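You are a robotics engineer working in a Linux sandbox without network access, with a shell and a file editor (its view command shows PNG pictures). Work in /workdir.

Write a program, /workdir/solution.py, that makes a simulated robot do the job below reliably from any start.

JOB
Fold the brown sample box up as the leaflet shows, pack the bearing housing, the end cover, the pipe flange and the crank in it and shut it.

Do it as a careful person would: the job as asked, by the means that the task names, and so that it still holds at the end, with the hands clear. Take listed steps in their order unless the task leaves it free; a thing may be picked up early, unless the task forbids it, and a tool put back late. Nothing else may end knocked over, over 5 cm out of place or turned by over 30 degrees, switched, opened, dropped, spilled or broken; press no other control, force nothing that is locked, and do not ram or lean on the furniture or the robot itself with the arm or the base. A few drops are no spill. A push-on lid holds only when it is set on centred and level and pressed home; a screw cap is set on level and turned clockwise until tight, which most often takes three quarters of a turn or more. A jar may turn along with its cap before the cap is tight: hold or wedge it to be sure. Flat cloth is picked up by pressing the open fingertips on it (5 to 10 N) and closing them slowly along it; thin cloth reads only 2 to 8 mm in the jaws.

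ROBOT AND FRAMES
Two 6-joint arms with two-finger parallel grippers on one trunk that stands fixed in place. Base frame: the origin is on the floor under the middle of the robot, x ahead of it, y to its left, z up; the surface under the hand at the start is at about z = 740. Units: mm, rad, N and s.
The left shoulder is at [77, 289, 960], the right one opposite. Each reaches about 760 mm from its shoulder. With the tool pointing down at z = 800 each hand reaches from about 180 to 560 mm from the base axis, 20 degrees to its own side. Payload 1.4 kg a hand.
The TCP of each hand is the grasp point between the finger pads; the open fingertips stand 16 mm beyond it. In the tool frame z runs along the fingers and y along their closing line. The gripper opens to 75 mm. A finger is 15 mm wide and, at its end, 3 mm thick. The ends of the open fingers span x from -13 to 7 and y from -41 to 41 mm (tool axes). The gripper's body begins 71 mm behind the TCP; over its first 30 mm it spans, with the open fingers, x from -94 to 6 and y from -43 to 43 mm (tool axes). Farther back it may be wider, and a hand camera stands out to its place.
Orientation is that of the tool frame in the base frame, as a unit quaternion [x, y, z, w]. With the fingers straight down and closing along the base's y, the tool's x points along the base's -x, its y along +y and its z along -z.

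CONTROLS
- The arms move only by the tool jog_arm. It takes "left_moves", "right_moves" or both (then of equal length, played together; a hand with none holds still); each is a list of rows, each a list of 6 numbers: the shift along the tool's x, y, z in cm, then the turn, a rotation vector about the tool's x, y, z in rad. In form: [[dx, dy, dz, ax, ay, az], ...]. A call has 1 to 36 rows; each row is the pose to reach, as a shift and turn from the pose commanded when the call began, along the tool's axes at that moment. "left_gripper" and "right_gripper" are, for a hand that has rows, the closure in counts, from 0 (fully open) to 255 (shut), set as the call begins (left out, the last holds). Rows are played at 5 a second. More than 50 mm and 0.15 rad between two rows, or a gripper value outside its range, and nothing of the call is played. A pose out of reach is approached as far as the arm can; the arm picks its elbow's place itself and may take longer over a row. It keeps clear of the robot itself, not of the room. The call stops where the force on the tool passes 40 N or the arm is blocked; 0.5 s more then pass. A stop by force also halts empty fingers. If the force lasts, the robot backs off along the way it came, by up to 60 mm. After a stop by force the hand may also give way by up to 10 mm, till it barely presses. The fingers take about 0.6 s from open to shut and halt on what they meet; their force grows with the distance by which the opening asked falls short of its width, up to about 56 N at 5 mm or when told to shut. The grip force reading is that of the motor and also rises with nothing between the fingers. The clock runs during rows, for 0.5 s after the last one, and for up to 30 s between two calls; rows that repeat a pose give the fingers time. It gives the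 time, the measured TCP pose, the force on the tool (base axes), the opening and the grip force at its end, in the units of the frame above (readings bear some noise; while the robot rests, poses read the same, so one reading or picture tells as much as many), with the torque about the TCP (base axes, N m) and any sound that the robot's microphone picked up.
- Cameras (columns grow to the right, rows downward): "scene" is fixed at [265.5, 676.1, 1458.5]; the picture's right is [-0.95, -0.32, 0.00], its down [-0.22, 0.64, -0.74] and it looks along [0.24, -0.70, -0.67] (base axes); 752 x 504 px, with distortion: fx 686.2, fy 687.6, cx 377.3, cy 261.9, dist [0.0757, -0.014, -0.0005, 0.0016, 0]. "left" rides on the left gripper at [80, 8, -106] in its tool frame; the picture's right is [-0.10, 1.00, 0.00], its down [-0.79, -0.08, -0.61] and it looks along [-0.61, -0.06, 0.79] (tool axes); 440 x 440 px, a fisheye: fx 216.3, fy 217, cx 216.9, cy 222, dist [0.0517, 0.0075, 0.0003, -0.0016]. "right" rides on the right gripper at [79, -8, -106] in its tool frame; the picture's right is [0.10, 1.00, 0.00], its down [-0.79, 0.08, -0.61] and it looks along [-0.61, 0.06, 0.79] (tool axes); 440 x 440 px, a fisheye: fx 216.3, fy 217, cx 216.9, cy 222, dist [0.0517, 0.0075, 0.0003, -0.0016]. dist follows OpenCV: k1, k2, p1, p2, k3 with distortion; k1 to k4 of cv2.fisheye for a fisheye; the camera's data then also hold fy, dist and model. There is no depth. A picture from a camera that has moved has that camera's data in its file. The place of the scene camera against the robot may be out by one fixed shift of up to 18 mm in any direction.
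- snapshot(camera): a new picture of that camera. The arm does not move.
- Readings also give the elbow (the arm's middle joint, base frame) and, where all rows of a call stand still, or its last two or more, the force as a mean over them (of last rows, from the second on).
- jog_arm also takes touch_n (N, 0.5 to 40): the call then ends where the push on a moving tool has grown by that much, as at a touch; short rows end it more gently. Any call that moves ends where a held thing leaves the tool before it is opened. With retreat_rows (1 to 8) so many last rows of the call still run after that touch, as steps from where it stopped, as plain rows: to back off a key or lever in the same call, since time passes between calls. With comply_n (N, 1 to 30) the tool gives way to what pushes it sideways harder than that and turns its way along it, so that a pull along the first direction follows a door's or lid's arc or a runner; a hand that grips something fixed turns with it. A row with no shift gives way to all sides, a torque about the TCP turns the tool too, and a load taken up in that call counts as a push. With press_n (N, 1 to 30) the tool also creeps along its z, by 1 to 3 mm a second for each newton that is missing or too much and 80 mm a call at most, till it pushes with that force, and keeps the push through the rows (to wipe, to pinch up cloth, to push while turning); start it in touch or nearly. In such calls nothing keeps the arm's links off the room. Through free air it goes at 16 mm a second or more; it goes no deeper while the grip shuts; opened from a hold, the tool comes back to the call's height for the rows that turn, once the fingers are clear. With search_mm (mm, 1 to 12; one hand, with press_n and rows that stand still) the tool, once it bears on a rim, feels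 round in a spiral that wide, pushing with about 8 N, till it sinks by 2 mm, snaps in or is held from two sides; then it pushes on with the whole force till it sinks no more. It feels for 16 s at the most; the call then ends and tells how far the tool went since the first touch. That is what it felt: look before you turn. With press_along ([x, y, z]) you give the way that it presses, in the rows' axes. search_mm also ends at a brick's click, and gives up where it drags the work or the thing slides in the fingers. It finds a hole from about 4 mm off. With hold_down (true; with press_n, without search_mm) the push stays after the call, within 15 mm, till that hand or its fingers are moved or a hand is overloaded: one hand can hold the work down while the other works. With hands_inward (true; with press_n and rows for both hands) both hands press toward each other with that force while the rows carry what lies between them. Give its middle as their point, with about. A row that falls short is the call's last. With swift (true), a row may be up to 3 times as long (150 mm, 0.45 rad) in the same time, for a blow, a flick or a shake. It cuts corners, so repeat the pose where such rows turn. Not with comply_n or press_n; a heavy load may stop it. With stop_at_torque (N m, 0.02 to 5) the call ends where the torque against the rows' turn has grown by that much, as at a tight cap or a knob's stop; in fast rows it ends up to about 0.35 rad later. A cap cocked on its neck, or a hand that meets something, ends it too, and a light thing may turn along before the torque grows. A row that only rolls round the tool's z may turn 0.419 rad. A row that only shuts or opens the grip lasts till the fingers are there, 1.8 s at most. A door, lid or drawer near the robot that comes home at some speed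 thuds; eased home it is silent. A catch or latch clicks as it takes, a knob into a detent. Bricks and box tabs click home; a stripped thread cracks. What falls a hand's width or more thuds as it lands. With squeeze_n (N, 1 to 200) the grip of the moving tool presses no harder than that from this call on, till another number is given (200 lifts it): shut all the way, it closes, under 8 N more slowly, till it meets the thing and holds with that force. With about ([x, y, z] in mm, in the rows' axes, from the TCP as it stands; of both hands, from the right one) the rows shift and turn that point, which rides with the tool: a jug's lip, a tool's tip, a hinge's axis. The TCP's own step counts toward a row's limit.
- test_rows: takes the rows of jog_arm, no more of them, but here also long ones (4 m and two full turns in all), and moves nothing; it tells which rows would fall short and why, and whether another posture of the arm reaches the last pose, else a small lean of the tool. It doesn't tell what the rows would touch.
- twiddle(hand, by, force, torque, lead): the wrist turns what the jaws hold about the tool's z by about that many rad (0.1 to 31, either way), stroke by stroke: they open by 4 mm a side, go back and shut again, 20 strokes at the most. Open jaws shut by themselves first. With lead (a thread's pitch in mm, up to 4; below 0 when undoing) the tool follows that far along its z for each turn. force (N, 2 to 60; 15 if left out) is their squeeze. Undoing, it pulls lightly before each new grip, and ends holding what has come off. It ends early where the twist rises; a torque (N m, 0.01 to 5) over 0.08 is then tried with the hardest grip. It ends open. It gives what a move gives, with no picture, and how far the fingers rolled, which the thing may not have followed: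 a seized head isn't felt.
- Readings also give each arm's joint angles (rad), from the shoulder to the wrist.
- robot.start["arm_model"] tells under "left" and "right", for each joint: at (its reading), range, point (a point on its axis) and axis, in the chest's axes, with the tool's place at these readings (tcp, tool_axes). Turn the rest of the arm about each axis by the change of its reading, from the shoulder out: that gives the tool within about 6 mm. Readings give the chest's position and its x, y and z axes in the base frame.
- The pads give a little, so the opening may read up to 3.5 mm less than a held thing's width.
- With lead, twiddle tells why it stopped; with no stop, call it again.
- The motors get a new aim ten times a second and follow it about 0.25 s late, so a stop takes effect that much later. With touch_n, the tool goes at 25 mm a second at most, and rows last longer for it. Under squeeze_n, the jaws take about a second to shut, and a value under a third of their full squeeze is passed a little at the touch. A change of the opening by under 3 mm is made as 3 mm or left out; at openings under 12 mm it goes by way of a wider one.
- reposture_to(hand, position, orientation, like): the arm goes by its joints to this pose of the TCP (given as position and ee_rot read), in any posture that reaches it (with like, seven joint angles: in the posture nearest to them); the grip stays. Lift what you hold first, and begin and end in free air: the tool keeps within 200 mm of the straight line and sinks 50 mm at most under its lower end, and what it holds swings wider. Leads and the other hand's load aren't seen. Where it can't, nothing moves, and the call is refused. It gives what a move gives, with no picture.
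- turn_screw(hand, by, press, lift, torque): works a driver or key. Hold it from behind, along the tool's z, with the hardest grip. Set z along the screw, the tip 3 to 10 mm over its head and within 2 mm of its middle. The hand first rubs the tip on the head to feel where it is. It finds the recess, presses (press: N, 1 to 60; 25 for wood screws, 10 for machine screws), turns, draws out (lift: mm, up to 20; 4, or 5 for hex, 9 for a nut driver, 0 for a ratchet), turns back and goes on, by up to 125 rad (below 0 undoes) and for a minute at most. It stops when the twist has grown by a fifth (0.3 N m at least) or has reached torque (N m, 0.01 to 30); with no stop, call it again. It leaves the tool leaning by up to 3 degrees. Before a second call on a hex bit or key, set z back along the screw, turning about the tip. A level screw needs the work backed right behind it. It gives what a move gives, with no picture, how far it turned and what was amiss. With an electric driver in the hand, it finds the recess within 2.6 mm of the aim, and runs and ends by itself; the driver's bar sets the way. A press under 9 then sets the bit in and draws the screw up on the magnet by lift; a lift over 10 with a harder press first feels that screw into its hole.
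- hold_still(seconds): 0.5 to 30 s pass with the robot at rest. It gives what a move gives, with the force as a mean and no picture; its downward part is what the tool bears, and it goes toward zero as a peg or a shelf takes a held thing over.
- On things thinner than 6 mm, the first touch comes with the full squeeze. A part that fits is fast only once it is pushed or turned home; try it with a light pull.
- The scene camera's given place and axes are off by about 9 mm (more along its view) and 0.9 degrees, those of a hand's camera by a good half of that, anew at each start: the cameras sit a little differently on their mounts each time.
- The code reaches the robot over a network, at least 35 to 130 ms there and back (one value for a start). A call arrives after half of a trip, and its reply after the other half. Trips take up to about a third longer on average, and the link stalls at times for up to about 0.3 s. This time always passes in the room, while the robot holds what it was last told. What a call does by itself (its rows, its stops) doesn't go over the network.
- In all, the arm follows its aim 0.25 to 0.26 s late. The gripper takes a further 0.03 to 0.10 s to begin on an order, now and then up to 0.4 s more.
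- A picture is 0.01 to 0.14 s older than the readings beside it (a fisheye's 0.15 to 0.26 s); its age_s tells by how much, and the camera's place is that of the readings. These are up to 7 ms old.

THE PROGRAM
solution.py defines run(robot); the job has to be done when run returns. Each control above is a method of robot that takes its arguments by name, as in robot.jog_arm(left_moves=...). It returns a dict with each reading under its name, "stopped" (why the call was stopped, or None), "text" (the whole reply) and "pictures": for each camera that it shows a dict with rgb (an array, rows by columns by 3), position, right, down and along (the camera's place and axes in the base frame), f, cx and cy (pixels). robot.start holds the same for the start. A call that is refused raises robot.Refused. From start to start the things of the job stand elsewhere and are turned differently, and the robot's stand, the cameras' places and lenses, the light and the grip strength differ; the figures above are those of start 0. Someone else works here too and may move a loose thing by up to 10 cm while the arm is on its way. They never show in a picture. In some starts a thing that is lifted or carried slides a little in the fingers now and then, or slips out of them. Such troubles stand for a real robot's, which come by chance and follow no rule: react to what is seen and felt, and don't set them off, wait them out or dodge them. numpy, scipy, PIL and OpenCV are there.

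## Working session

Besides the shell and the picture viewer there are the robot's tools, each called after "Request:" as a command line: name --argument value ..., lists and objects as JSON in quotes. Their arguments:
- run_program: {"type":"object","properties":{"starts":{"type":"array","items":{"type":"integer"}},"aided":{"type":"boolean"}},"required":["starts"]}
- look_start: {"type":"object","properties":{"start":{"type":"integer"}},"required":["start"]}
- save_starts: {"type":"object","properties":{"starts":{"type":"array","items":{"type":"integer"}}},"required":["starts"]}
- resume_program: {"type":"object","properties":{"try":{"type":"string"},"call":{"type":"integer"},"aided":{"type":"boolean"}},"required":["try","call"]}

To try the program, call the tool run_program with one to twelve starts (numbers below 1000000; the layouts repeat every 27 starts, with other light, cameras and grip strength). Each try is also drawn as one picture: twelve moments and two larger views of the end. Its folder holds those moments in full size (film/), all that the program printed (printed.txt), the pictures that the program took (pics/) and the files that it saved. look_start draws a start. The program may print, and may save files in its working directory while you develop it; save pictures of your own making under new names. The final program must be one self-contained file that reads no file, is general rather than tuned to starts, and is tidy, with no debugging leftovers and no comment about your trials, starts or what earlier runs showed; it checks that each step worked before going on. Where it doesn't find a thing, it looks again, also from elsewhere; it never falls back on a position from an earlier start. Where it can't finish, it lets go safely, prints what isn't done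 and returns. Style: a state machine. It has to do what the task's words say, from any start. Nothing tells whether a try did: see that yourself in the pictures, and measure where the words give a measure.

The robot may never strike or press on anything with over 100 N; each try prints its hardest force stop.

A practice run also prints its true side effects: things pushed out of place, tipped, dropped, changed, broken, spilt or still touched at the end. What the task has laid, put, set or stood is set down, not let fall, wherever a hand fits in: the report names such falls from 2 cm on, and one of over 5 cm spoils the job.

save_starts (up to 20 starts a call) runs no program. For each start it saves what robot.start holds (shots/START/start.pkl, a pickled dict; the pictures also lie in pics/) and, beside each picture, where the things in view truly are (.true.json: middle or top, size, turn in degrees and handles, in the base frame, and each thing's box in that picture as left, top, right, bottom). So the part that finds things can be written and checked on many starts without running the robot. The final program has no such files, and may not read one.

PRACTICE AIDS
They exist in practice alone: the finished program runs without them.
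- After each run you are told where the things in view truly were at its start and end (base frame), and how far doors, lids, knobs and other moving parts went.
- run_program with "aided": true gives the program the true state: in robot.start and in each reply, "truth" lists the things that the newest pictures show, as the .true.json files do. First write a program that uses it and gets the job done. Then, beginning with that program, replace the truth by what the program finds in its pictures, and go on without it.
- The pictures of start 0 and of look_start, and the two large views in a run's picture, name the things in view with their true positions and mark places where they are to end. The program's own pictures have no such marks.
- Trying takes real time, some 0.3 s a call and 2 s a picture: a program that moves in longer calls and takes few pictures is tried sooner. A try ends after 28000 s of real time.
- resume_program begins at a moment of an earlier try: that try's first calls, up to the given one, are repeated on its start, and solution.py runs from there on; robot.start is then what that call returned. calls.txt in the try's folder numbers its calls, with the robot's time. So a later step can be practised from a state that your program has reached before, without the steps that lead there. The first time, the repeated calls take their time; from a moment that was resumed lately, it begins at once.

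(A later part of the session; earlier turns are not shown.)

```bash
cd /workdir; cat src/h_job.py
```

```text
# ---------------------------------------------------------------- moving the parts

SLOTS = ((44, 32), (44, -26), (-44, -26), (-44, 32))


def clear_of_leaflet(tool, limit):
    """Whether the gripper's body stays short of what stands at the back of the table."""
    return all(x < limit - 10 or abs(y) > 330 for x, y, _ in apply(tool, BODY))


def station(x, y, yaw):
    return pose((x, y, TABLE), rot_z(yaw))


def grasps(part, place, hand):
    """Poses of the tool on a part's boss, the upright ones first. A tipped part is taken by the boss's two ends."""
    boss = part.handle(place)
    inward = heading(hand.chain.shoulder - boss)
    for lean, spread in ((0, 90), (15, 45), (-15, 75), (30, 15), (-26, 90), (42, 15), (52, 0), (-35, 90)):
        facings = inward + np.arange(-spread, spread + 1, 15)
        if lies_tipped(place):
            facings = heading(place[:, 0]) + vec(0, 180)
        axes = [pointing_down(facing) @ rot_y(-lean) for facing in facings]
        yield [pose(boss - r @ vec(-2, 0, 9), r) for r in axes]


class Packer:
    def __init__(self, rig, eyes):
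        self.rig, self.eyes = rig, eyes

    def plan(self, hand, part, place, goals, rise):
        """The easiest (grasp, release, goal) that takes the part to one of these places."""
        for poses in grasps(part, place, hand):
            options = []
            for grasp in poses:
                ease = hand.ease([grasp, shifted(grasp, (0, 0, rise))])
                if ease > 0.08 and clear_of_leaflet(grasp, self.eyes.limit):
                    for goal in goals:
                        release = goal @ inverse(place) @ grasp
                        askew = abs(wrap(heading(release[:, 0]) - 160 * hand.sign))
                        if askew < 70:
                            least = min(ease, hand.ease([release, shifted(release, (0, 0, rise))]), 0.3)
                            options.append((least - askew / 1000, least, grasp, release, goal))
            best = max(options, key=lambda option: option[0], default=None)
            if best and best[1] > 0.08:
                return best[2:]
        raise Trouble(f"the {hand.name} hand can't move the {part.name}")

    def move(self, hand, part, place, goals, over=0.0):
        """Takes a part by its boss to one of the goals, low over the table and then over a wall that high."""
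        rig = self.rig
        rest = inverse(station(*apply(place, (0, 0, BOSS / 2))[:2], heading(place[:, 0]))) @ place
        grasp, release, goal = self.plan(hand, part, place, [goal @ rest for goal in goals], max(over, 30) + 8)
        size = BOSS if lies_tipped(place) else part.diameter
        rig.approach(hand, shifted(grasp, (0, 0, 30)), clear_of=release, grip={hand: 62}, squeeze_n=200)
        for _ in range(3):
            rig.move({hand: grasp}, step=12, rest=1, grip={hand: 62}, squeeze_n=200)
            rig.move({hand: grasp}, grip={hand: 0}, squeeze_n=25, rest=4)
            width = hand.width
            if width < size + 4:
                break
            rig.move({hand: grasp}, grip={hand: 62}, squeeze_n=200)
            grasp, release = (shifted(t, (0, 0, 4)) for t in (grasp, release))
        P('   grasp', part.name, width)
        if abs(width - size + 2) > 6:
            raise Trouble(f"the {part.name} isn't in the fingers")
        hand.load = part
        rig.move({hand: shifted(grasp, (0, 0, 34))}, step=15)
        path, height = [], apply(grasp, TIP)[2] - TABLE + 32
        if over:
            gate = shifted(release, (0, 125 * hand.sign, 0))
            rig.travel({hand: shifted(gate, (0, 0, 32))}, height=height, step=18)
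            path = [shifted(gate, (0, 0, over + 7)), shifted(release, (0, 0, over + 5))]
        else:
            rig.travel({hand: shifted(release, (0, 0, 32))}, height=height, step=18)
        rig.move({hand: path + [shifted(release, (0, 0, 8)), shifted(release, (0, 0, -4))]}, step=14, rest=1)
        if hand.width < width - 6:
            raise Trouble(f"the {part.name} has slipped out")
        hand.load = None
        rig.move({hand: hand.aim}, grip={hand: width + 14}, squeeze_n=200)
        rig.move({hand: shifted(release, (0, 0, 60))}, step=15)
        return goal


# ---------------------------------------------------------------- the job

RAISED = 9.5                                        # how high an edge must stand for a finger to get behind it
EARS = ("left front ear", "left back ear", "right front ear", "right back ear")
BACK_EARS = EARS[1::2]
FOLDING = ("sides", "ears", "front", "flap", "trim", "wings", "back")
EAR_STATIONS = (station(415, 0, -90), station(415, 0, 90), station(404, -105, 0), station(412, -90, 20),
                station(390, -90, -20))


class Job:
    """The state machine. Each state looks, makes one move if its step isn't done, and names the next state."""

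    STEPS = {"survey": ("finding the blank", 4), "clear": ("making room", 12), "lay_out": ("laying the blank out", 18),
             "sides": ("raising the sides", 22), "ears": ("tucking the ears in", 24),
             "front": ("rolling the front wall in", 22), "flap": ("creasing the flap", 14),
             "trim": ("setting the flap", 6), "wings": ("creasing the wings", 28),
             "back": ("raising the back wall", 12), "pack": ("packing the parts", 20),
             "shut": ("shutting the lid", 10)}

    def __init__(self, robot):
        self.rig = Rig(robot)
        self.eyes, self.folder = Eyes(self.rig), Folder(self.rig)
        self.packer = Packer(self.rig, self.eyes)
        self.state, self.passes = "survey", dict.fromkeys(self.STEPS, 0)
        self.places, self.packed, self.tucks = {}, {}, Counter()
        self.seen, self.snags, self.complaint = False, 0, ""

    def run(self):
        while self.state:
            self.passes[self.state] += 1
            if self.passes[self.state] > self.STEPS[self.state][1]:
                left = list(self.STEPS)[list(self.STEPS).index(self.state):]
                print("Not done:", ", ".join(self.STEPS[state][0] for state in left))
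                break
            self.step()
        self.attempt(self.withdraw)

    def step(self):
        following = self.attempt(getattr(self, self.state))
        if following is False or self.rig.adrift:
            self.recover()
        if following in (False, self.state):
            self.seen = False
        else:
            self.state = following
        self.snags = self.snags + 1 if following is False else 0
        if self.snags % 3 == 2 and self.state in FOLDING and self.attempt(self.jostle) is False:
            self.recover()

    def attempt(self, action):
        """What the action returns, or False if it failed: a stop, a refusal, or pictures that made no sense."""
        try:
            return action()
        except Exception as trouble:
            if str(trouble) != self.complaint:
                print(f"{self.state}: {trouble}")
            self.complaint = str(trouble)
            P('  TROUBLE', self.state, trouble, '' if isinstance(trouble, Trouble) else 'Error ' + traceback.format_exc())
            return False

    def recover(self):
        for _ in range(4):
            if self.attempt(self.release) is not False:
                break

    def release(self):
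        """Sets down or lets go of what the hands hold, and lifts them clear."""
        rig = self.rig
        for hand in rig.hands.values():
            if hand.load and hand.width > 15:
                rig.move({hand: shifted(hand.pose, (0, 0, 8 - hand.height()))}, step=10)
            hand.load = None
            holding = hand.width > SPAN * (1 - hand.closure / 255) + 1
            rig.move({hand: hand.pose}, grip={hand: hand.width + 14} if holding else {}, squeeze_n=200)
        for hand in rig.hands.values():
            rig.rise(hand, rig.headroom)
        if rig.adrift:
            rig.anchor()

    def withdraw(self):
        self.rig.travel({hand: hand.stance(300, 300, 170) for hand in self.rig.hands.values()})

    def look(self, focus=0.0, loose=()):
        """The box, seen anew if anything was done since the last look.

        focus is the y in it to look at; loose names panels that may have been brushed in passing."""
        folder = self.folder
        if not self.seen:
            hoped = {name: folder.box.angles[name] for name in loose} | folder.hoped
            folder.box = self.eyes.look(folder.box, hoped, focus)
            folder.hoped, self.seen = {}, True
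            self.rig.headroom = max(100.0, folder.box.extent()[2] - TABLE + 30)
        return folder.box

    def nearer_hand(self, point):
        return self.rig.left if point[1] > self.folder.box.place[1, 3] else self.rig.right

    def bring(self, target, slack, pivot=(0, 0)):
        """Slides the box toward a station; True if it was there already."""
        box, middle = self.folder.box, pose((*pivot, 0))
        distance, angle = gap(box.place @ middle, target @ middle)
        if distance < slack[0] and angle < slack[1]:
            return True
        slide = self.folder.carry if box.angles["left side"] > 45 else self.folder.drag
        slide(box.glide(target, pivot, max(self.eyes.limit - 18, Box(target, box.angles).extent()[0])))
        return False

    def jostle(self):
        """Slides the box a little, so that a move that keeps failing is tried in another posture."""
        place = self.look().place
        self.bring(shifted(place, (14 * np.sign(380 - place[0, 3]), 0, 0)), (0, 0))
        self.seen = False

    def fold(self, hand, name, pin, stages, **manner):
        """Tips a flat panel up; once its edge stands clear, pins the card (x, y, lean) and sweeps the panel on."""
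        folder, box = self.folder, self.folder.box
        if box.edge_height(name) <= RAISED:
            folder.lift(hand, name)
        else:
            other, (x, y, lean) = self.rig.other(hand), pin
            folder.hold(other, pinning(other, box.point(x, y, CARD), -box.hinge(list(stages[-1])[0])[:3, 0], lean))
            folder.sweep(hand, name, stages, **manner)
            folder.let_go(other)

    def survey(self):
        self.rig.anchor()
        self.folder.box = self.eyes.calibrate(self.eyes.find_blank(), tolerance=3 + self.passes["survey"])
        self.eyes.feel(self.folder.box)
        return "clear"

    def fetch(self, part, goals, over=0.0):
        """Has a close look at a part and moves it; goals gives the places open to a hand."""
        place = self.places.pop(part)
        hand = self.rig.left if place[1, 3] > 0 else self.rig.right
        seen = self.eyes.close_look(hand, part, place)
        if seen is None:
            raise Trouble(f"the {part.name} isn't where it was")
        self.places[part] = seen
        if gap(seen, place)[0] > 30:
            raise Trouble(f"the {part.name} has been moved")
        del self.places[part]
        return self.packer.move(hand, part, seen, goals(hand), over)

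    def clear(self):
        """Sets the parts aside that lie where the box will be slid and turned."""
        if len(self.places) < len(PARTS):
            self.places = self.eyes.find_parts(PARTS)
        part = next((p for p in self.places if abs(self.places[p][1, 3]) < 350 or self.places[p][0, 3] > 540), None)
        if part is None:
            return "lay_out"

        def spots(hand):
            def room(spot):
                others = (np.linalg.norm(place[:2, 3] - spot) for place in self.places.values())
                return min([100, *others]) - spot[0] / 50 - abs(spot[1]) / 50
            best = max((vec(x, y * hand.sign) for x in range(380, 501, 20) for y in range(390, 471, 20)), key=room)
            return [station(*best, yaw) for yaw in range(0, 360, 45)]

        self.places[part] = self.fetch(part, spots)
        return "clear"

    def lay_out(self):
        """Slides the blank to where each hand reaches one of its sides."""
        box, limit = self.look(65), self.eyes.limit
        away = limit > 650 and wrap(heading(box.place[:, 0])) < 10
        target = station(min(375, limit - 320), 0, -90) if away else station(min(425, limit - 190), 0, 90)
        if not self.bring(target, (18, 9), (0, 65)):
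            return "lay_out"
        self.eyes.feel(box)
        self.seen = False
        return "sides"

    def sides(self):
        box = self.look()
        for side in SIDES:
            name = side + " side"
            crushed = min(box.angles[side + " front ear"], box.angles[side + " back ear"]) < -20
            if box.angles[name] < 74 or not crushed and self.passes["sides"] < 14:
                hand = self.nearer_hand(box.hinge(name)[:3, 3])
                self.fold(hand, name, (72 if side == "left" else -72, 0, -8), [{name: 138}], crush=True, ease_out=True)
                if self.folder.hoped[name] > 45:
                    self.folder.hoped = {name: 84, side + " front ear": -42, side + " back ear": -42}
                return "sides"
        return "ears"

    def front_station(self):
        return self.bring(station(380, -105, 0), (18, 6))

    def ears_in(self, ears):
        """Tucks one of these ears in, or slides the box to where that can be done; True if all were in."""
        folder, box = self.folder, self.folder.box
        allowed = 2 if self.state == "ears" else 1
        out = [name for name in ears if box.angles[name] < (
            55 if self.tucks[self.state, name] >= allowed else 78 if name in BACK_EARS else 66)]
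        if not out:
            return True
        for name in out:
            plan = folder.plan_ear(box, name)
            if plan:
                folder.tuck_ear(name, *plan)
                self.tucks[self.state, name] += 1
                return False
        for target in sorted(EAR_STATIONS, key=lambda target: gap(box.place, target)[1]):
            there = Box(target, box.angles)
            if there.extent()[0] < self.eyes.limit and folder.plan_ear(there, out[0]):
                if not self.bring(target, (5, 2)):
                    return False
        raise Trouble(f"the {out[0]} is out of reach")

    def ears(self):
        self.look(0, EARS)
        return "front" if self.ears_in(EARS) and self.front_station() else "ears"

    def front(self):
        box, rig, folder = self.look(-40), self.rig, self.folder
        if not self.front_station():
            return "front"
        wall, top, inner = (box.angles[name] for name in FRONT)
        if wall > 80 and (rig.clicks or top + inner > 160):
            folder.box = box.bent(LOCKED)
            for force in (20, 26, 32):
                if not rig.clicks:
                    folder.press_tabs(rig.right, force)
                    self.seen = False
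            return "flap"
        if wall < 30:
            if box.edge_height("inner wall") > RAISED and wall < 20:
                folder.seat_ears(rig.right)
            stages = [dict(zip(FRONT, angles)) for angles in ((45, 10, 28), (88, 10, 32))]
            self.fold(rig.right, "inner wall", (0, 50, -20), stages, lean=(-30, -24))
        else:
            folder.hold(rig.left, pinning(rig.left, box.point(0, 50, CARD), -box.place[:3, 1], -20), 26)
            (folder.curl if top + inner < 50 else folder.roll_in)(rig.right)
            folder.let_go(rig.left)
        return "front"

    def flap(self):
        if self.look(200).angles["flap"] > 92:
            return "trim"
        if self.front_station():
            self.fold(self.rig.left, "flap", (0, 138, -8), [{"flap": 138}], crush=True)
        return "flap"

    def trim(self):
        """Leaves the flap just past square; one that is square would land on top of the front wall."""
        angle = self.look(200).angles["flap"]
        if 98.5 < angle < 102.5 or angle > 95 and self.passes["trim"] > 3:
            return "wings"
        self.folder.trim(self.rig.left, "flap", 98.5)
        return "trim"

    def lid_station(self, slack):
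        place = station(min(350, self.eyes.limit - 285), 5, 85) @ pose((0, -187, 0))
        return self.bring(place, slack, (0, 187))

    def wings(self):
        box = self.look(170, BACK_EARS)
        if not self.lid_station((15, 6)):
            return "wings"
        for hand, name in ((self.rig.left, "right wing"), (self.rig.right, "left wing")):
            if box.angles[name] < 46:
                self.fold(hand, name, (-68 * hand.sign, 190, -8), [{name: 105 if box.angles[name] < 35 else 115}])
                return "wings"
        return "back"

    def back(self):
        box = self.look(130)
        if box.angles["back wall"] > 23:
            return "pack"
        if (self.passes["back"] > 5 or self.ears_in(BACK_EARS)) and self.lid_station((22, 9)):
            self.folder.raise_lid(self.rig.left, "right wing")
        return "back"

    def pack(self):
        box = self.look(30)
        for part, place in list(self.packed.items()):
            if not self.eyes.saw_metal(part.handle(box.place @ place)):
                del self.packed[part]
        if not self.bring(station(412, 0, 90), (14, 5)):
            return "pack"
        loose = [part for part in PARTS if part not in self.packed]
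        if not loose:
            return "shut"
        if any(part not in self.places for part in loose):
            self.places = self.eyes.find_parts(loose)
        if not self.places:
            raise Trouble(f"the {loose[0].name} isn't to be seen")
        part = min(self.places, key=PARTS.index)
        within = inverse(box.place) @ self.places[part]
        free = [slot for slot in SLOTS if all(np.linalg.norm(p[:2, 3] - slot) > 30 for p in self.packed.values())]

        def spots(hand):
            slot = max(free, key=lambda slot: slot[0] * hand.sign)
            turns = range(0, 360, 30 if part.period == 120 else min(part.period, 180))
            if lies_tipped(within):
                turns = (-30, 30, 150, 210)
            return [box.place @ pose((*slot, CARD), rot_z(yaw)) for yaw in turns]

        if any(np.linalg.norm(within[:2, 3] - slot) < 9 for slot in free):
            del self.places[part]
        else:
            inside = np.all(np.abs(within[:2, 3]) < (96, 76))
            within = inverse(box.place) @ self.fetch(part, spots, over=0 if inside else 41)
        self.packed[part] = within
        return "pack"

    def shut(self):
        box = self.look(30)
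        slope = box.angles["back wall"] + box.angles["lid"]
        if slope > 176:
            return None
        if slope < 148:
            self.folder.lower_lid()
        else:
            self.folder.press_lid(self.rig.left)
        return "shut"


def run(robot):
    Job(robot).run()
```

```bash
cd /workdir; cat src/b_box.py src/c_ops.py | head -c 29000
```

```text
# ---------------------------------------------------------------- the box

CARD = 2.8


class Panel:
    """A piece of the flat blank (x to the box's right, y toward its lid) and the crease it turns about."""

    def __init__(self, parent, outline, crease=(0, 0), inward=0, width=0.0, length=0.0):
        self.parent, self.width, self.length = parent, width, length
        self.outline = np.array(outline, float)
        self.hinge = pose((*crease, CARD / 2), rot_z(inward))

    def mirrored(self):
        return Panel(self.parent.replace("left", "right"), self.outline[::-1] * (-1, 1),
                     self.hinge[:2, 3] * (-1, 1), 180 - heading(self.hinge[:, 0]), self.width, self.length)


def symmetric(half):
    return half + [(-x, y) for x, y in half[::-1]]


PANELS = {
    "base": Panel(None, symmetric([(96.5, -76.5), (96.5, 76.5)])),
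    "left side": Panel("base", [(-96.5, -73), (-96.5, 73), (-135.3, 73), (-135.3, -73)], (-96.5, 0), 0, 38.8, 146),
    "left front ear": Panel("left side", [(-100, -73.1), (-133.7, -73.1), (-133.7, -104), (-124, -123.4),
                                          (-100, -123.4)], (-117, -73.1), 90, 50.3, 34),
    "left back ear": Panel("left side", [(-100, 73.1), (-100, 120.3), (-124, 120.3), (-133.6, 100),
                                         (-133.6, 73.1)], (-117, 73.1), -90, 47.2, 34),
    "front wall": Panel("base", symmetric([(97.7, -115.6), (97.7, -76.5)]), (0, -76.5), 90, 39.1, 195),
    "wall top": Panel("front wall", symmetric([(93.5, -122.5), (93.5, -115.6)]), (0, -115.6), 90, 6.9, 187),
    "inner wall": Panel("wall top", symmetric([(36, -159.2), (36, -162.2), (70.5, -162.2), (70.5, -159.2),
                                               (90.7, -159.2), (90.7, -122.5)]), (0, -122.5), 90, 36.7, 181),
    "back wall": Panel("base", symmetric([(97, 76.5), (97, 115.6)]), (0, 76.5), -90, 39.1, 194),
    "lid": Panel("back wall", symmetric([(92.5, 115.6), (92.5, 258.8)]), (0, 115.6), -90, 143.2, 185),
    "left wing": Panel("lid", [(-92.1, 121.5), (-92.1, 252.5), (-123.3, 240.5), (-123.3, 157), (-115, 141),
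                               (-107, 130), (-100, 124)], (-92.1, 197), 0, 31.2, 131),
    "flap": Panel("lid", symmetric([(87, 258.8), (76, 291.7)]), (0, 258.8), -90, 32.9, 174),
}
PANELS.update({name.replace("left", "right"): panel.mirrored() for name, panel in PANELS.items() if "left" in name})


def lineage(name):
    """A panel and those that it hangs on."""
    return [name] + lineage(PANELS[name].parent) if name else []


def crease_moment(angle):
    """What a new crease resists with when it is bent that far, in N mm for each mm of its length."""
    return np.interp(angle, (0, 21, 90, 180), (0, 0.55, 1.0, 1.25))


def springback(peak):
    """Where a crease comes to rest after it was bent that far."""
    return np.interp(peak, (21, 88, 180), (0, 50, 107))


class Box:
    """Where the box lies and how far its creases are folded."""

    def __init__(self, place, angles=None):
        self.place = place
        self.angles = dict.fromkeys(PANELS, 0.0) | (angles or {})

    def bent(self, angles):
        return Box(self.place, self.angles | angles)

    def hinge(self, name):
        """The frame of a crease: x toward the parent panel, y along the crease, z off the inner face."""
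        return self.frame(PANELS[name].parent) @ PANELS[name].hinge

    def leaf(self, name):
        """The crease's frame as it turns with its panel, which lies along -x."""
        return self.hinge(name) @ pose(rotation=rot_y(self.angles[name]))

    def frame(self, name):
        """Carries points of the flat blank to where this panel has them now."""
        return self.place if name == "base" else self.leaf(name) @ inverse(PANELS[name].hinge)

    def point(self, x, y, z=0.0):
        return apply(self.place, (x, y, z))

    def corners(self, name):
        return apply(self.frame(name), np.insert(PANELS[name].outline, 2, CARD, axis=1))

    def extent(self):
        """The greatest x, y and z of any of its corners."""
        return np.vstack([self.corners(name) for name in PANELS]).max(axis=0)

    def edge_height(self, name):
        """How far a panel's free edge has risen."""
        return apply(self.leaf(name), (-PANELS[name].width, 0, 0))[2] - TABLE - CARD / 2

    def glide(self, target, pivot, limit):
        """Places along a slide to the target that turns about a pivot and keeps the box short of x = limit."""
        middle = pose((*pivot, 0))
        places = [blend(self.place @ middle, target @ middle, s) @ inverse(middle) for s in np.linspace(0, 1, 13)]
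        excess = [max(Box(place, self.angles).extent()[0] - limit, 0) for place in places]
        return [self.place] + [shifted(place, (-e, 0, 0)) for place, e in zip(places[1:], excess[1:])]


# ---------------------------------------------------------------- folding

FRONT = ("front wall", "wall top", "inner wall")
LOCKED = dict(zip(FRONT + ("left front ear", "right front ear"), (89, 80, 99, 90, 90)))


def across(frame, point, lean, way, offset=TIP):
    """The tool closing across a crease, with its offset at a point of the crease's frame.

    A positive lean turns it the way the panel folds. With way 1 the tool's y points to the parent panel."""
    r = rot_y(lean) @ pointing_down(90 * way)
    return frame @ pose(np.asarray(point, float) - r @ offset, r)


def fingertip(way, opening, back=0.0):
    """The inner edge of a finger's end (way 1: the finger on the tool's +y), or of its pad further back."""
    return vec(0, way * opening / 2, TIP[2] - back)


def best_way(hand, frame, points):
    """Which way round the hand gets more easily to these (point, lean) pairs."""
    return max((1, -1), key=lambda way: hand.ease([across(frame, p, lean, way) for p, lean in points]))


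def touching(point, r):
    """The tool with these axes and the end of its shut fingers at a point."""
    return pose(point - r @ TIP, r)


def pinning(hand, point, toward, lean=-8.0):
    """The shut fingers on a point, their flat side toward the other hand's work and leaning away from it."""
    frame = pose(point, rot_z(heading(toward)))
    return across(frame, (0, 0, 0), lean, best_way(hand, frame, [((0, 0, 0), lean)]))


class Folder:
    """What the hands do to the box. Each move notes what it should have changed, for the next look."""

    def __init__(self, rig):
        self.rig = rig
        self.box = None
        self.hoped = {}

    def hold(self, hand, target, force=22.0):
        """Pins the card to the table with the shut fingers."""
        self.rig.approach(hand, shifted(target, (0, 0, 20)), grip={hand: 0})
        self.rig.move({hand: [target, hand.pressing(target, vec(0, 0, -force))]}, step=14)

    def let_go(self, hand):
        """Takes the weight off pressing fingers, then lifts them."""
        self.rig.move({hand: hand.pose}, step=20)
        self.rig.rise(hand, hand.height() + 50)

    def lift(self, hand, name, roll=34.0):
        """Pinches a flat panel between its edge and its crease and tips it up."""
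        rig, frame = self.rig, self.box.hinge(name)
        width = PANELS[name].width * cosd(self.box.angles[name])

        def ease(along, way):
            return hand.ease([across(frame, (4, along, 0), lean, way, fingertip(way, width)) for lean in (0, roll)])

        spots = (0, -25, 25, -50, 50) if "side" in name else (0,)
        along, way = max(itertools.product(spots, (1, -1)), key=lambda choice: min(ease(*choice), 0.2))
        heel, level, wide = vec(4, along, CARD / 2), -4.0, width + 11

        def at(lean, opening, force, rise=0.0):
            finger = fingertip(way, opening)
            return hand.pressing(across(frame, heel + (0, 0, rise), lean, way, finger), vec(0, 0, -force), finger)

        self.hoped = {name: self.box.angles[name] / 2 + 14}
        rig.approach(hand, at(level, wide, 0, 25), grip={hand: wide}, squeeze_n=200)
        for tries_left in (2, 1, 0):
            rig.move({hand: [at(level, wide, 0, 4), at(level, wide, 2), at(level, wide, 14)]}, step=10)
            rig.move({hand: at(level, wide - 8, 14)}, grip={hand: 10}, rest=2, squeeze_n=8)
            excess = hand.width - width
            REP(hand, 'touched')
            if -2.5 < excess < 3 or not tries_left:
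                break
            rig.move({hand: [at(level, wide, 2), at(level, wide, 0, 6)]}, step=12, grip={hand: wide}, squeeze_n=200)
            heel[0] -= np.clip(excess, -5, 5) if hand.width > 20 else 4
        heel[0], _, height = apply(inverse(frame) @ hand.pose, fingertip(way, hand.width))
        if height < -9:
            raise Trouble(f"there is no table under the {name}")
        rig.move({hand: at(level, hand.width, 30)}, step=12)
        rig.move({hand: hand.aim}, squeeze_n=24, rest=1)
        pinched = hand.width
        REP(hand, 'pinched')
        rig.move({hand: [at(18, pinched, 30), at(24, pinched, 24), at(roll, pinched, 20)]}, step=45, turn_step=4.5)
        rig.call("hold_still", seconds=3)
        REP(hand, 'rolled')
        rig.move({hand: at(roll - 4, pinched, 5)}, step=20, grip={hand: pinched + 4}, squeeze_n=200)
        rig.move({hand: [at(roll - 10, wide, 3), at(roll / 2, wide, 0, 8), at(0, wide, 0, 40)]}, grip={hand: wide})

    def follow(self, hand, stations, point, stride=8, most=5.0):
        """Leads a point of the tool through (pose, force) stations, pushing harder where it lags.

        Returns the index of the station that it got to."""
        track = np.array([apply(target, point) for target, _ in stations])
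        forward = unit(np.gradient(track, axis=0))
        last = len(stations) - 1
        done, extra, tries = 0, 0.0, 0
        for _ in range(2 * last // stride + 3):
            goal = min(done + stride, last)
            path = []
            for i in np.linspace(done, goal, 4)[1:].round().astype(int):
                friction = np.clip(3 * forward[i], -1, 1) * (0.6, 0.6, 1.5)
                path.append(hand.pressing(stations[i][0], stations[i][1] + friction + extra * forward[i], point))
            self.rig.move({hand: path}, step=12)
            done = int(np.argmin(np.linalg.norm(track - apply(hand.pose, point), axis=1)))
            lag = (track[goal] - apply(hand.pose, point)) @ forward[goal]
            extra = float(np.clip(extra + 0.2 * lag, -2, most))
            tries += goal == last
            if done >= last - 1 or tries == 4:
                break
        REP(hand, f'follow {done}/{last} extra {extra:.1f}', point)
        return done

    def sweep(self, hand, name, stages, lean=(-30.0, -30.0), crush=False, ease_out=False):
        """Gets a finger behind a panel that stands off the table and pushes it through these stages.

        To crush is to press the panel right over afterwards, so that it stays upright when let go."""
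        rig, box = self.rig, self.box
        chain, opening = list(stages[-1]), 24.0
        frame = box.hinge(chain[0])
        local, axes = inverse(frame), frame[:3, :3]
        width = PANELS[name].width
        begin = np.array([box.angles[k] for k in chain])
        keys = np.array([begin] + [v for v in ([s[k] for k in chain] for s in stages) if sum(v) > begin.sum()])
        slopes = keys.sum(1)
        edge = apply(local @ box.leaf(name), (-width, 0, -CARD / 2))
        depth = float(np.clip((edge[2] + CARD / 2 - 0.5) / cosd(lean[0]), 2, 9))
        last = apply(local @ box.bent(stages[-1]).leaf(name), (-width, 0, 0))
        way = best_way(hand, frame, [(edge, lean[0]), (last, lean[1])])
        finger = fingertip(-way, opening)

        def contact(angles):
            """The tool's pose and the force that it takes."""
            bent, slope = box.bent(dict(zip(chain, angles))), sum(angles)
            tilt = np.interp(slope, (100, max(slopes[-1], 101)), lean)
            on_edge = slope < 90 + tilt
            point = apply(local @ bent.leaf(name), (-width + (0 if on_edge else depth), 0, -CARD / 2))
            arms = np.array([point - (local @ bent.hinge(k))[:3, 3] for k in chain])
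            moments = [crease_moment(a) * PANELS[k].length for k, a in zip(chain, angles)]
            push = np.linalg.lstsq(np.c_[arms[:, 2], -arms[:, 0]], moments, rcond=0.1)[0]
            force = vec(push[0], 0, push[1]) + np.interp(slope, (25, 60), (4, 0)) * vec(cosd(slope), 0, -sind(slope))
            return across(frame, point, tilt, way, fingertip(-way, opening, depth * on_edge)), axes @ force

        self.hoped = dict(zip(chain, springback(vec(165) if crush else keys[-1])))
        states = [[np.interp(s, slopes, k) for k in keys.T] for s in np.arange(slopes[0], slopes[-1] + 1.5, 3)]
        stations = [contact(angles) for angles in states]
        first = stations[0][0]
        outside = shifted(first, -10 * axes[:, 0])
        rig.travel({hand: shifted(outside, (0, 0, 25))}, grip={hand: opening})
        rig.move({hand: [hand.pressing(outside, vec(0, 0, -1.5), finger),
                         hand.pressing(first, axes @ vec(4 * (slopes[0] < 45), 0, -0.5), finger)]}, step=10)
        peak = np.array(states[self.follow(hand, stations, finger)])
        if crush:
            peak = vec(157)
            for force in np.arange(17, 33, 3):
                rig.move({hand: hand.pressing(hand.pose, axes @ vec(0.35, 0, -0.94) * force, finger)}, step=6)
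                x, _, z = apply(local @ hand.pose, finger)
                if heading((-x, z)) % 360 > peak[0] and force > 22:
                    break
        rig.call("hold_still", seconds=4)
        REP(hand, f'peak {peak}', finger)
        path = []
        for s in np.linspace(0.2, 1, 5):
            target, force = contact(peak + s * (springback(peak) - 6 - peak))
            path.append(hand.pressing(target, force * (1 - s), finger))
        if ease_out:
            inner = fingertip(way, opening)
            path += [across(frame, (6, 0, 27), -10, way, inner),
                     hand.pressing(across(frame, (-9, 0, 26), -15, way, inner), axes @ vec(-2.2, 0, 0), inner)]
            rig.move({hand: path}, step=12, rest=2)
            path = [across(frame, (5, 0, 28), -10, way, inner)]
            rig.move({hand: path + [shifted(path[-1], (0, 0, 35))]}, step=15)
        else:
            rig.move({hand: path + [shifted(path[-1], axes @ vec(-12, 0, 35))]}, step=15)

    def trim(self, hand, name, angle):
        """Pinches a crushed panel between the pads, which turn it back by the few degrees that its crease keeps."""
        rig, frame = self.rig, self.box.hinge(name)
        point = apply(inverse(frame) @ self.box.bent({name: angle}).leaf(name), (-9, 0, 0))
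        target = across(frame, point, angle - 90, best_way(hand, frame, [(point, angle - 90)]))
        self.hoped = {name: angle}
        rig.approach(hand, target @ pose((0, 0, -40)), grip={hand: 24}, squeeze_n=200)
        rig.move({hand: target}, step=10, rest=1)
        rig.move({hand: target}, grip={hand: 0}, rest=4)
        REP(hand, f'trim {90+np.degrees(np.arcsin(-hand.pose[:3,2]@frame[:3,0])):.1f}')
        rig.move({hand: hand.aim}, grip={hand: 24}, rest=1)
        rig.move({hand: target @ pose((0, 0, -40))}, step=15)

    def ear_paths(self, box, name):
        """Ways for the shut fingers to sweep an ear of a raised side in, each as (pose, force) stations.

        The tips lead, low down, and rise as they go; else they would tip the side in and jam the ear on the card."""
        peak = 138 + 8 * ("back" in name) + 10 * (box.angles[name] > 55)
        angles = np.arange(peak, box.angles[name] - 21, -5)[::-1]
        leaves = [box.bent({name: a}).leaf(name) for a in angles]
        top, side = np.sign(leaves[0][2, 1]), box.hinge(PANELS[name].parent)
        for turned, lean in itertools.product((90, 75, 105, 60, 120, 135), (18, 8)):
            r = turn(side[:3, 1], -lean) @ pointing_down(heading(side[:, 0]) + top * turned)
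            stations = []
            for leaf, angle in zip(leaves, angles):
                normal = unit(leaf[:3, 2] * (1, 1, 0))
                seen = r.T @ normal
                bulk = max(7.5 * seen[0], -15 * seen[0]) + 4 * abs(seen[1])
                point = apply(leaf, (-38, 0, -CARD / 2)) - bulk * normal
                point[2] = TABLE + np.interp(angle, (-30, 90), (11, 24))
                stations.append((touching(point, r), normal * 0.9 * crease_moment(angle - box.angles[name])))
            yield stations

    def plan_ear(self, box, name):
        """The hand that tucks an ear in, its stations and where the other hand holds the box; None if out of reach."""
        options = []
        far = -np.sign(PANELS[name].hinge[0, 3])
        for hand, stations in itertools.product(self.rig.hands.values(), self.ear_paths(box, name)):
            other, path = self.rig.other(hand), [t for t, _ in stations[::-7] + stations[:1]]
            ease = min(hand.ease(path), hand.ease([shifted(t, (0, 0, 35)) for t in path[1:]]) + 0.04)
            for x, y in ((70, 0), (70, 20), (70, -20), (0, 70), (40, 135), (0, 135)) if ease > 0.08 else ():
                point = box.point(far * x, y, CARD)
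                pin = pinning(other, point, path[0][:3, 3] - point)
                room = min(min(clearance(pin, t) - 22, hand.sign * (t[1, 3] - point[1]) - 60) for t in path)
                least = min(ease, other.ease([pin]), other.ease([shifted(pin, (0, 0, 50))]) + 0.04, 0.08 + room / 150)
                options.append((min(least, 0.2) + room / 1e5 - len(options) / 5e3, hand, stations, pin))
        best = max(options, key=lambda option: option[0], default=(0,))
        return best[1:] if best[0] > 0.08 else None

    def tuck_ear(self, name, hand, stations, pin):
        rig, other = self.rig, self.rig.other(hand)
        self.hoped = {name: 87}
        P('      facing', heading((inverse(self.box.place) @ stations[0][0])[:, 0]), heading(stations[0][0][:, 0]), apply(inverse(self.box.place) @ pin, TIP))
        self.hold(other, pin)
        side = PANELS[name].parent
        if self.box.angles[side] > 87:
            frame, r = self.box.hinge(side), stations[0][0][:3, :3]
            along = np.clip(apply(inverse(frame), stations[0][0][:3, 3])[1], -35, 35)
            inside, against = (touching(apply(frame, (x, along, 28)), r) for x in (24, 4))
            rig.travel({hand: inside}, grip={hand: 0}, height=70)
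            rig.move({hand: [hand.pressing(against, -1.5 * frame[:3, 0])] * 2 + [inside]}, step=8)
            self.hoped[side] = 84
        rig.travel({hand: shifted(stations[0][0], (0, 0, 35))}, grip={hand: 0}, height=70)
        rig.move({hand: stations[0][0]}, step=12)
        done = self.follow(hand, stations, TIP, stride=7, most=1.5)
        rig.call("hold_still", seconds=4)
        back = [t for t, _ in stations[max(done - 15, 0):done + 1:3]][::-1]
        rig.move({hand: back + [shifted(back[-1], (0, 0, 35))]}, step=15)
        self.let_go(other)

    def seat_ears(self, hand):
        """Presses the front ears down on the base, so that the wall's top can pass over them."""
        for side in SIDES:
            box = self.box.bent({side + " side": 90, side + " front ear": 86})
            leaf = box.leaf(side + " front ear")
            top = apply(leaf, (-24, 0, 0)) * (1, 1, 0) + (0, 0, TABLE + 37)
            targets = [touching(top, pointing_down(heading(leaf[:, 2]) + a)) for a in (0, 180, 30, -30, 150, -150)]
            target = max(targets, key=lambda t: min(hand.ease([t, shifted(t, (0, 0, 25))]), 0.15))
            self.rig.approach(hand, shifted(target, (0, 0, 20)), grip={hand: 0}, height=75)
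            self.rig.move({hand: [target, hand.pressing(target, vec(0, 0, -5))]}, step=8, rest=2)
            REP(hand, 'seated')
            self.rig.move({hand: [target, shifted(target, (0, 0, 25))]}, step=15)

    def curl(self, hand):
        """Pushes the raised inner wall over from close to its crease; else the crease below it would stay flat."""
        rig, box = self.rig, self.box
        frame = box.hinge("front wall")
        keys = np.array([[box.angles[name] for name in FRONT], (90, 8, 34), (90, 22, 45), (90, 88, 45)])
        slopes = np.maximum.accumulate(keys.sum(1))
        way = best_way(hand, frame, [((-30, 0, 52), -30), ((18, 0, 30), -5)])
        finger = fingertip(-way, 27)
        stations = []
        for slope in np.arange(slopes[0], slopes[-1], 4):
            leaf = box.bent({name: np.interp(slope, slopes, k) for name, k in zip(FRONT, keys.T)}).leaf("inner wall")
            point = apply(inverse(frame) @ leaf, (-12, 0, -CARD / 2))
            force = np.interp(slope, (110, 132, 152), (3, 5.5, 11)) * vec(sind(slope - 24), 0, cosd(slope - 24))
            lean = np.interp(slope, (100, 220), (-30, -5))
            stations.append((across(frame, point, lean, way, finger), frame[:3, :3] @ force))
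        self.hoped = dict(zip(FRONT, (52, 50, 25)))
        outside = shifted(stations[0][0], -6 * frame[:3, 0])
        rig.travel({hand: outside @ pose((0, 0, -35))}, grip={hand: 27})
        rig.move({hand: outside}, step=12)
        self.follow(hand, stations, finger, stride=5, most=4)
        rig.call("hold_still", seconds=4)
        REP(hand, 'curled', finger)
        back = [hand.pressing(target, share * force, finger)
                for (target, force), share in zip(stations[::-5], (0.7, 0.45, 0.25, 0.1))]
        rig.move({hand: back + [shifted(back[-1], frame[:3, :3] @ vec(-20, 0, 45))]}, step=15)

    def roll_in(self, hand):
        """One finger rights the front wall while the other turns the inner wall down; both press its tabs home."""
        rig, box = self.rig, self.box
        frame = box.hinge("front wall")
        axes = frame[:3, :3]
        begin = apply(inverse(frame) @ box.leaf("inner wall"), (-18, 0, 0))[0] - 45
        way = best_way(hand, frame, [((begin, 0, 24), -45), ((0, 0, 5), 0)])
        outer = fingertip(-way, 42)
        stations = [(across(frame, (x, 0, 24), -45, way, outer), axes[:, 0] * np.interp(x, (-45, -22, -7), (0, 3, 6)))
                    for x in np.arange(begin, -6, 2.5)]
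        self.hoped = {name: LOCKED[name] for name in FRONT}
        rig.travel({hand: shifted(stations[0][0], (0, 0, 25))}, grip={hand: 42})
        rig.move({hand: stations[0][0]}, step=12)
        self.follow(hand, stations, outer, most=2)

        def close_in(height, lean, opening, inward, down):
            target = across(frame, (-2, 0, height), lean, way, fingertip(-way, opening))
            rig.move({hand: hand.pressing(target, axes @ vec(inward, 0, -down))}, step=10, grip={hand: opening},
                     squeeze_n=200)
            REP(hand, f'shut {opening}', fingertip(-way, opening))

        for stage in ((25, -32, 38, 5, 3), (24, -17, 34, 3.5, 5), (18, -7, 30, 2, 6), (10, -3, 25, 1, 6)):
            close_in(*stage)
        astride = across(frame, (3.6, 0, 5), 0, way)
        for deepest in (6.5, 3.5):
            for down in (8, 10, 12, 15):
                close_in(4, -3, 25, 0.5, down)
                if hand.height() < deepest:
                    break
            close_in(5, -3, 25, 0.5, 3)
            rig.move({hand: hand.pressing(astride, axes @ vec(0.5, 0, -1))}, step=8, grip={hand: 0}, rest=3)
            if hand.width < 13:
                break
        for _ in range(3):
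            rig.move({hand: hand.pressing(astride, vec(0, 0, -22))}, step=8, squeeze_n=14, rest=2)
            REP(hand, 'pressed')
            rig.move({hand: astride}, step=12)
            if rig.clicks or hand.width > 13:
                break
            rig.move({hand: [astride, shifted(astride, (0, 0, 7))]}, grip={hand: 14}, squeeze_n=200, rest=1)
            rig.move({hand: hand.aim}, grip={hand: 0}, rest=3)
        rig.move({hand: hand.aim}, grip={hand: 60}, squeeze_n=200, rest=1)
        rig.move({hand: shifted(astride, (0, 0, 60))})

    def press_tabs(self, hand, force):
        """Presses down on the top of the rolled wall."""
        rig, frame = self.rig, self.box.hinge("front wall")
        target = touching(apply(frame, (4, 0, 41)), pointing_down(heading(frame[:, 0]) + 90))
        target = max((target @ pose(rotation=rot_z(a)) for a in (90, -90)), key=lambda t: hand.ease([t]))
        rig.approach(hand, shifted(target, (0, 0, 15)), grip={hand: 0})
        rig.move({hand: [target, hand.pressing(target, vec(0, 0, -force))]}, step=8, rest=3)
        REP(hand, 'tabs')
        self.let_go(hand)

    def drag(self, places):
        """Slides the flat blank under the fingertips through as many of these places as the hands can.

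        Two shut hands are the first choice; where only one gets to the blank, it works with spread fingers."""
        rig, box = self.rig, self.box
        moves = [place @ inverse(box.place) for place in places]
        choices = []
        for aside, along in itertools.product((0, -70, 70), range(-40, 171, 30)):
            middle = box.point(aside, along, CARD)
            for slant in (-20, 0, 20):
                tips = {hand: middle + rot_z(slant) @ vec(0, 85 * hand.sign, 0) for hand in rig.hands.values()}
                if all(abs(apply(inverse(box.place), tip)[0]) < 88 for tip in tips.values()):
                    choices.append({hand: [touching(apply(m, tip), pointing_down(175 * hand.sign)) for m in moves]
                                    for hand, tip in tips.items()})
            for hand in () if aside else rig.hands.values():
                choices.append({hand: [m @ touching(middle, pointing_down(160 * hand.sign)) for m in moves]})

        def length(paths):
            for i, tips in enumerate(zip(*paths.values())):
                if np.ptp([t[0, 3] for t in tips]) > 70 or any(
                        h.ease([t, shifted(t, (0, 0, 25))]) < 0.06 or t[0, 3] < 260 for h, t in zip(paths, tips)):
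                    return i
            return len(places)

        def worth(paths):
            count = length(paths)
            xs = [[t[0, 3] for t in path[:count]] for path in paths.values()]
            if count < 3:
                return -np.inf
            return count + min(np.min(xs) - 345, 0) / 8 - np.ptp(xs, axis=0).mean() / 300 + 10 * len(paths)

        paths = max(choices, key=worth)
        count = length(paths)
        P('   drag', count, [p[0][:2, 3] for p in paths.values()])
        if count < 3:
            raise Trouble("the hands can't slide the blank from where it lies")
        if len(paths) == 1:
            (hand, tips), = paths.items()
            rig.approach(hand, shifted(tips[0], (0, 0, 20)), clear_of=tips[count - 1], grip={hand: 60})
        else:
            rig.travel({h: shifted(p[0], (0, 0, 20)) for h, p in paths.items()}, grip=dict.fromkeys(paths, 0))
        self.box = Box(places[count - 1], box.angles)
        down, lasts = vec(0, 0, -5), {hand: tips[count - 1] for hand, tips in paths.items()}
        pulls = {h: 2.5 * unit(np.gradient([t[:3, 3] for t in p[:count]], axis=0) + 1e-6) for h, p in paths.items()}
        rig.move({h: [p[0], h.pressing(p[0], down)] + [h.pressing(t, down + pull) for t, pull in zip(p, pulls[h])]
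                  for h, p in paths.items()}, step=12)
        for _ in range(2):
            P('      lag', [apply(t, TIP) - apply(h.pose, TIP) for h, t in lasts.items()], [h.push() for h in lasts])
            rig.move({h: shifted(h.aim, (apply(t, TIP) - apply(h.pose, TIP)) * (1, 1, 0)) for h, t in lasts.items()},
                     step=8)
        P('      lag', [apply(t, TIP) - apply(h.pose, TIP) for h, t in lasts.items()], [h.push() for h in lasts])
        rig.move({h: [h.pose, shifted(h.pose, (0, 0, 30))] for h in lasts}, step=12)

    def carry(self, places):
        """Takes the box by a standing side and slides it through as many of these places as one grasp allows."""
        rig, box = self.rig, self.box
        options, hands, sides = [], rig.hands.values(), [side for side in SIDES if box.angles[side + " side"] > 45]
        for lean, along, hand, side, way in itertools.product((0, -20), (0, -22, 22), hands, sides, (1, -1)):
            wall = box.bent({side + " side": 91} if box.angles[side + " front ear"] > 45 else {}).leaf(side + " side")
            grasp = inverse(box.place) @ across(wall, (-24, along, 0), -90, way)
            grasp = touching(apply(grasp, TIP), grasp[:3, :3] @ rot_y(lean))
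            path = list(itertools.takewhile(lambda t: hand.ease([t, t @ pose((0, 0, -35))]) > 0.1,
                                            (p @ grasp for p in places)))
            options.append((len(path), min([0.6] + [hand.joints_for(t)[ELBOW] for t in path]), hand, path))
        hand, path = max(options, key=lambda option: option[:2])[2:]
        P('   carry', hand.name, len(path))
        if len(path) < 2:
            raise Trouble("no hand can slide the box from where it stands")
        inmost = min(path, key=lambda t: hand.sign * t[1, 3])
        rig.approach(hand, path[0] @ pose((0, 0, -30)), clear_of=inmost, grip={hand: 30}, squeeze_n=200)
        rig.move({hand: path[0]}, step=12)
        rig.move({hand: path[0]}, grip={hand: 0}, squeeze_n=20, r
```

```bash
cd /workdir; cat src/b_box.py src/c_ops.py | tail -c +29001
```

```text
est=3)
        self.box = Box(places[len(path) - 1], box.angles)
        rig.move({hand: path}, step=20)
        rig.move({hand: path[-1]}, grip={hand: 26}, squeeze_n=200)
        rig.move({hand: path[-1] @ pose((0, 0, -30))}, step=15)

    def raise_lid(self, hand, name):
        """Takes the lid by a wing and swings it upright, so that the back wall stays raised."""
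        rig, box, other = self.rig, self.box, self.rig.other(hand)
        axes = box.place[:3, :3]
        slopes = np.linspace(box.angles["back wall"], 84, 15)
        path = []
        for slope in slopes:
            lid = np.interp(slope, slopes[[0, -1]], (box.angles["lid"], 12))
            wing = box.bent({"back wall": slope, "lid": lid, name: 68}).frame(name)
            closing = -hand.sign * wing[:3, 2]
            sideways = unit(np.cross(closing, axes @ rot_x(-slope / 8) @ vec(0, 0, -1)))
            r = np.transpose([sideways, closing, np.cross(sideways, closing)])
            path.append(touching(apply(wing, (108 * hand.sign, 222, CARD / 2)) + r @ vec(3, 0, 5), r))
        leaning = axes @ rot_y(-18 * hand.sign) @ rot_x(-4) @ pointing_down(90 + 90 * hand.sign)
        pin = max((touching(box.point(-45 * hand.sign, y, CARD), leaning) for y in (-20, -10, 0, 10)),
                  key=lambda t: min(other.ease([shifted(t, (0, 0, 50))]), 0.06))
        rig.approach(other, shifted(pin, (0, 0, 50)), grip={other: 0})
        rig.move({other: [pin, other.pressing(pin, vec(0, 0, -22))]}, step=14)
        outward = axes[:, 0] * hand.sign
        self.hoped = {"back wall": 34, "lid": 0}
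        rig.travel({hand: shifted(path[0], 3 * outward) @ pose((0, 0, -35))}, grip={hand: 30}, squeeze_n=200)
        rig.move({hand: shifted(path[0], 3 * outward)}, step=12)
        rig.move({hand: path[0]}, grip={hand: 0}, squeeze_n=22, rest=4)
        rig.move({hand: path[0]}, squeeze_n=12, rest=2)
        REP(hand, 'gripped')
        rig.move({hand: path}, step=10)
        rig.call("hold_still", seconds=3)
        REP(hand, 'pulled')
        down = [t for t, slope in zip(path, slopes) if slope > 32][::-1]
        rig.move({hand: down}, step=20)
        REP(hand, 'lowered')
        free = shifted(down[-1], 8 * outward)
        rig.move({hand: free}, grip={hand: 36}, squeeze_n=200)
        rig.move({hand: shifted(free, 10 * outward + (0, 0, 45))}, step=15)
        self.let_go(other)

    def lower_lid(self):
        """Presses both wings in and leads the lid down between the hands, till the wings are inside."""
        rig, box = self.rig, self.box
        begin = vec(box.angles["back wall"], box.angles["lid"])
        keys = np.array([begin, (max(begin[0] + 1, 90), max(begin[1], 10)), (91, max(begin[1] + 3, 76))])
        slopes = keys.sum(1)
        wings = {rig.left: "right wing", rig.right: "left wing"}

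        def contact(hand, slope, fold=None, share=1.0, away=0.0):
            """The edge of the fingers' end lies flat on the wing, so that its heading sets the wing's fold."""
            back, lid = (np.interp(slope, slopes, k) for k in keys.T)
            wanted = np.interp(slope, (112, 127), (78, 94))
            bent = box.bent({"back wall": back, "lid": lid, wings[hand]: fold or wanted})
            inward = box.place[:3, 0] * -hand.sign
            point = apply(bent.frame(wings[hand]), (hand.sign * 105, 218, 0)) - away * inward
            finger = fingertip(-hand.sign, 6) - (3, 0, 0)
            facing = heading(inward) + hand.sign * (90 - wanted) * sind(slope)
            target = across(pose(point, rot_z(facing)), (0, 0, 0), -20, -hand.sign, finger)
            squeeze = np.interp(slope, (50, 112, 127), (5, 6.5, 9.5))
            weight = np.interp(slope, (70, 90, 130, 160), (-1, 2, 2, 2))
            return hand.pressing(target, share * (squeeze * inward - vec(0, 0, weight)), finger)

        first, last = slopes[0], slopes[-1]
        self.hoped = {"back wall": 90, "lid": 74, "left wing": 86, "right wing": 86}
        rig.travel({h: shifted(contact(h, first, 45, 0, 17), (0, 0, 30)) for h in wings}, grip=dict.fromkeys(wings, 0))
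        rig.move({h: [contact(h, first, 45, 0, 17), contact(h, first, 55, 0.2), contact(h, first)] for h in wings},
                 step=10, rest=2)
        for slopes_now in np.linspace(first, last, 37)[1:].reshape(-1, 3):
            rig.move({h: [contact(h, s) for s in slopes_now] for h in wings}, step=12)
        rig.move({h: [contact(h, last, 90, 0, 6), shifted(contact(h, last, 90, 0, 15), (0, 0, 60))] for h in wings},
                 step=15)

    def press_lid(self, hand):
        """Pushes the lid home along its arc with the shut fingers."""
        rig, box = self.rig, self.box
        arc = [apply(box.bent({"lid": angle}).frame("lid"), (45 * hand.sign, 228, 0))
               for angle in np.linspace(min(box.angles["lid"], 80) - 8, 90, 7)]
        paths = ([touching(point, pointing_down(facing * hand.sign) @ rot_y(-lean)) for point in arc]
                 for lean in (0, 15) for facing in (170, 140, 110))
        path = max(paths, key=lambda path: min(hand.ease([shifted(path[0], (0, 0, 15)), path[-1]]), 0.12))
        self.hoped = {"back wall": 90, "lid": 91}
        rig.approach(hand, shifted(path[0], (0, 0, 10)), grip={hand: 0})
        rig.move({hand: [hand.pressing(t, vec(0, 0, -f)) for t, f in zip(path, np.linspace(0, 4, len(path)))]}, step=8)
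        rig.move({hand: hand.pressing(path[-1], vec(0, 0, -9))}, step=8)
        rig.call("hold_still", seconds=4)
        REP(hand, 'lid pressed')
        self.let_go(hand)
```

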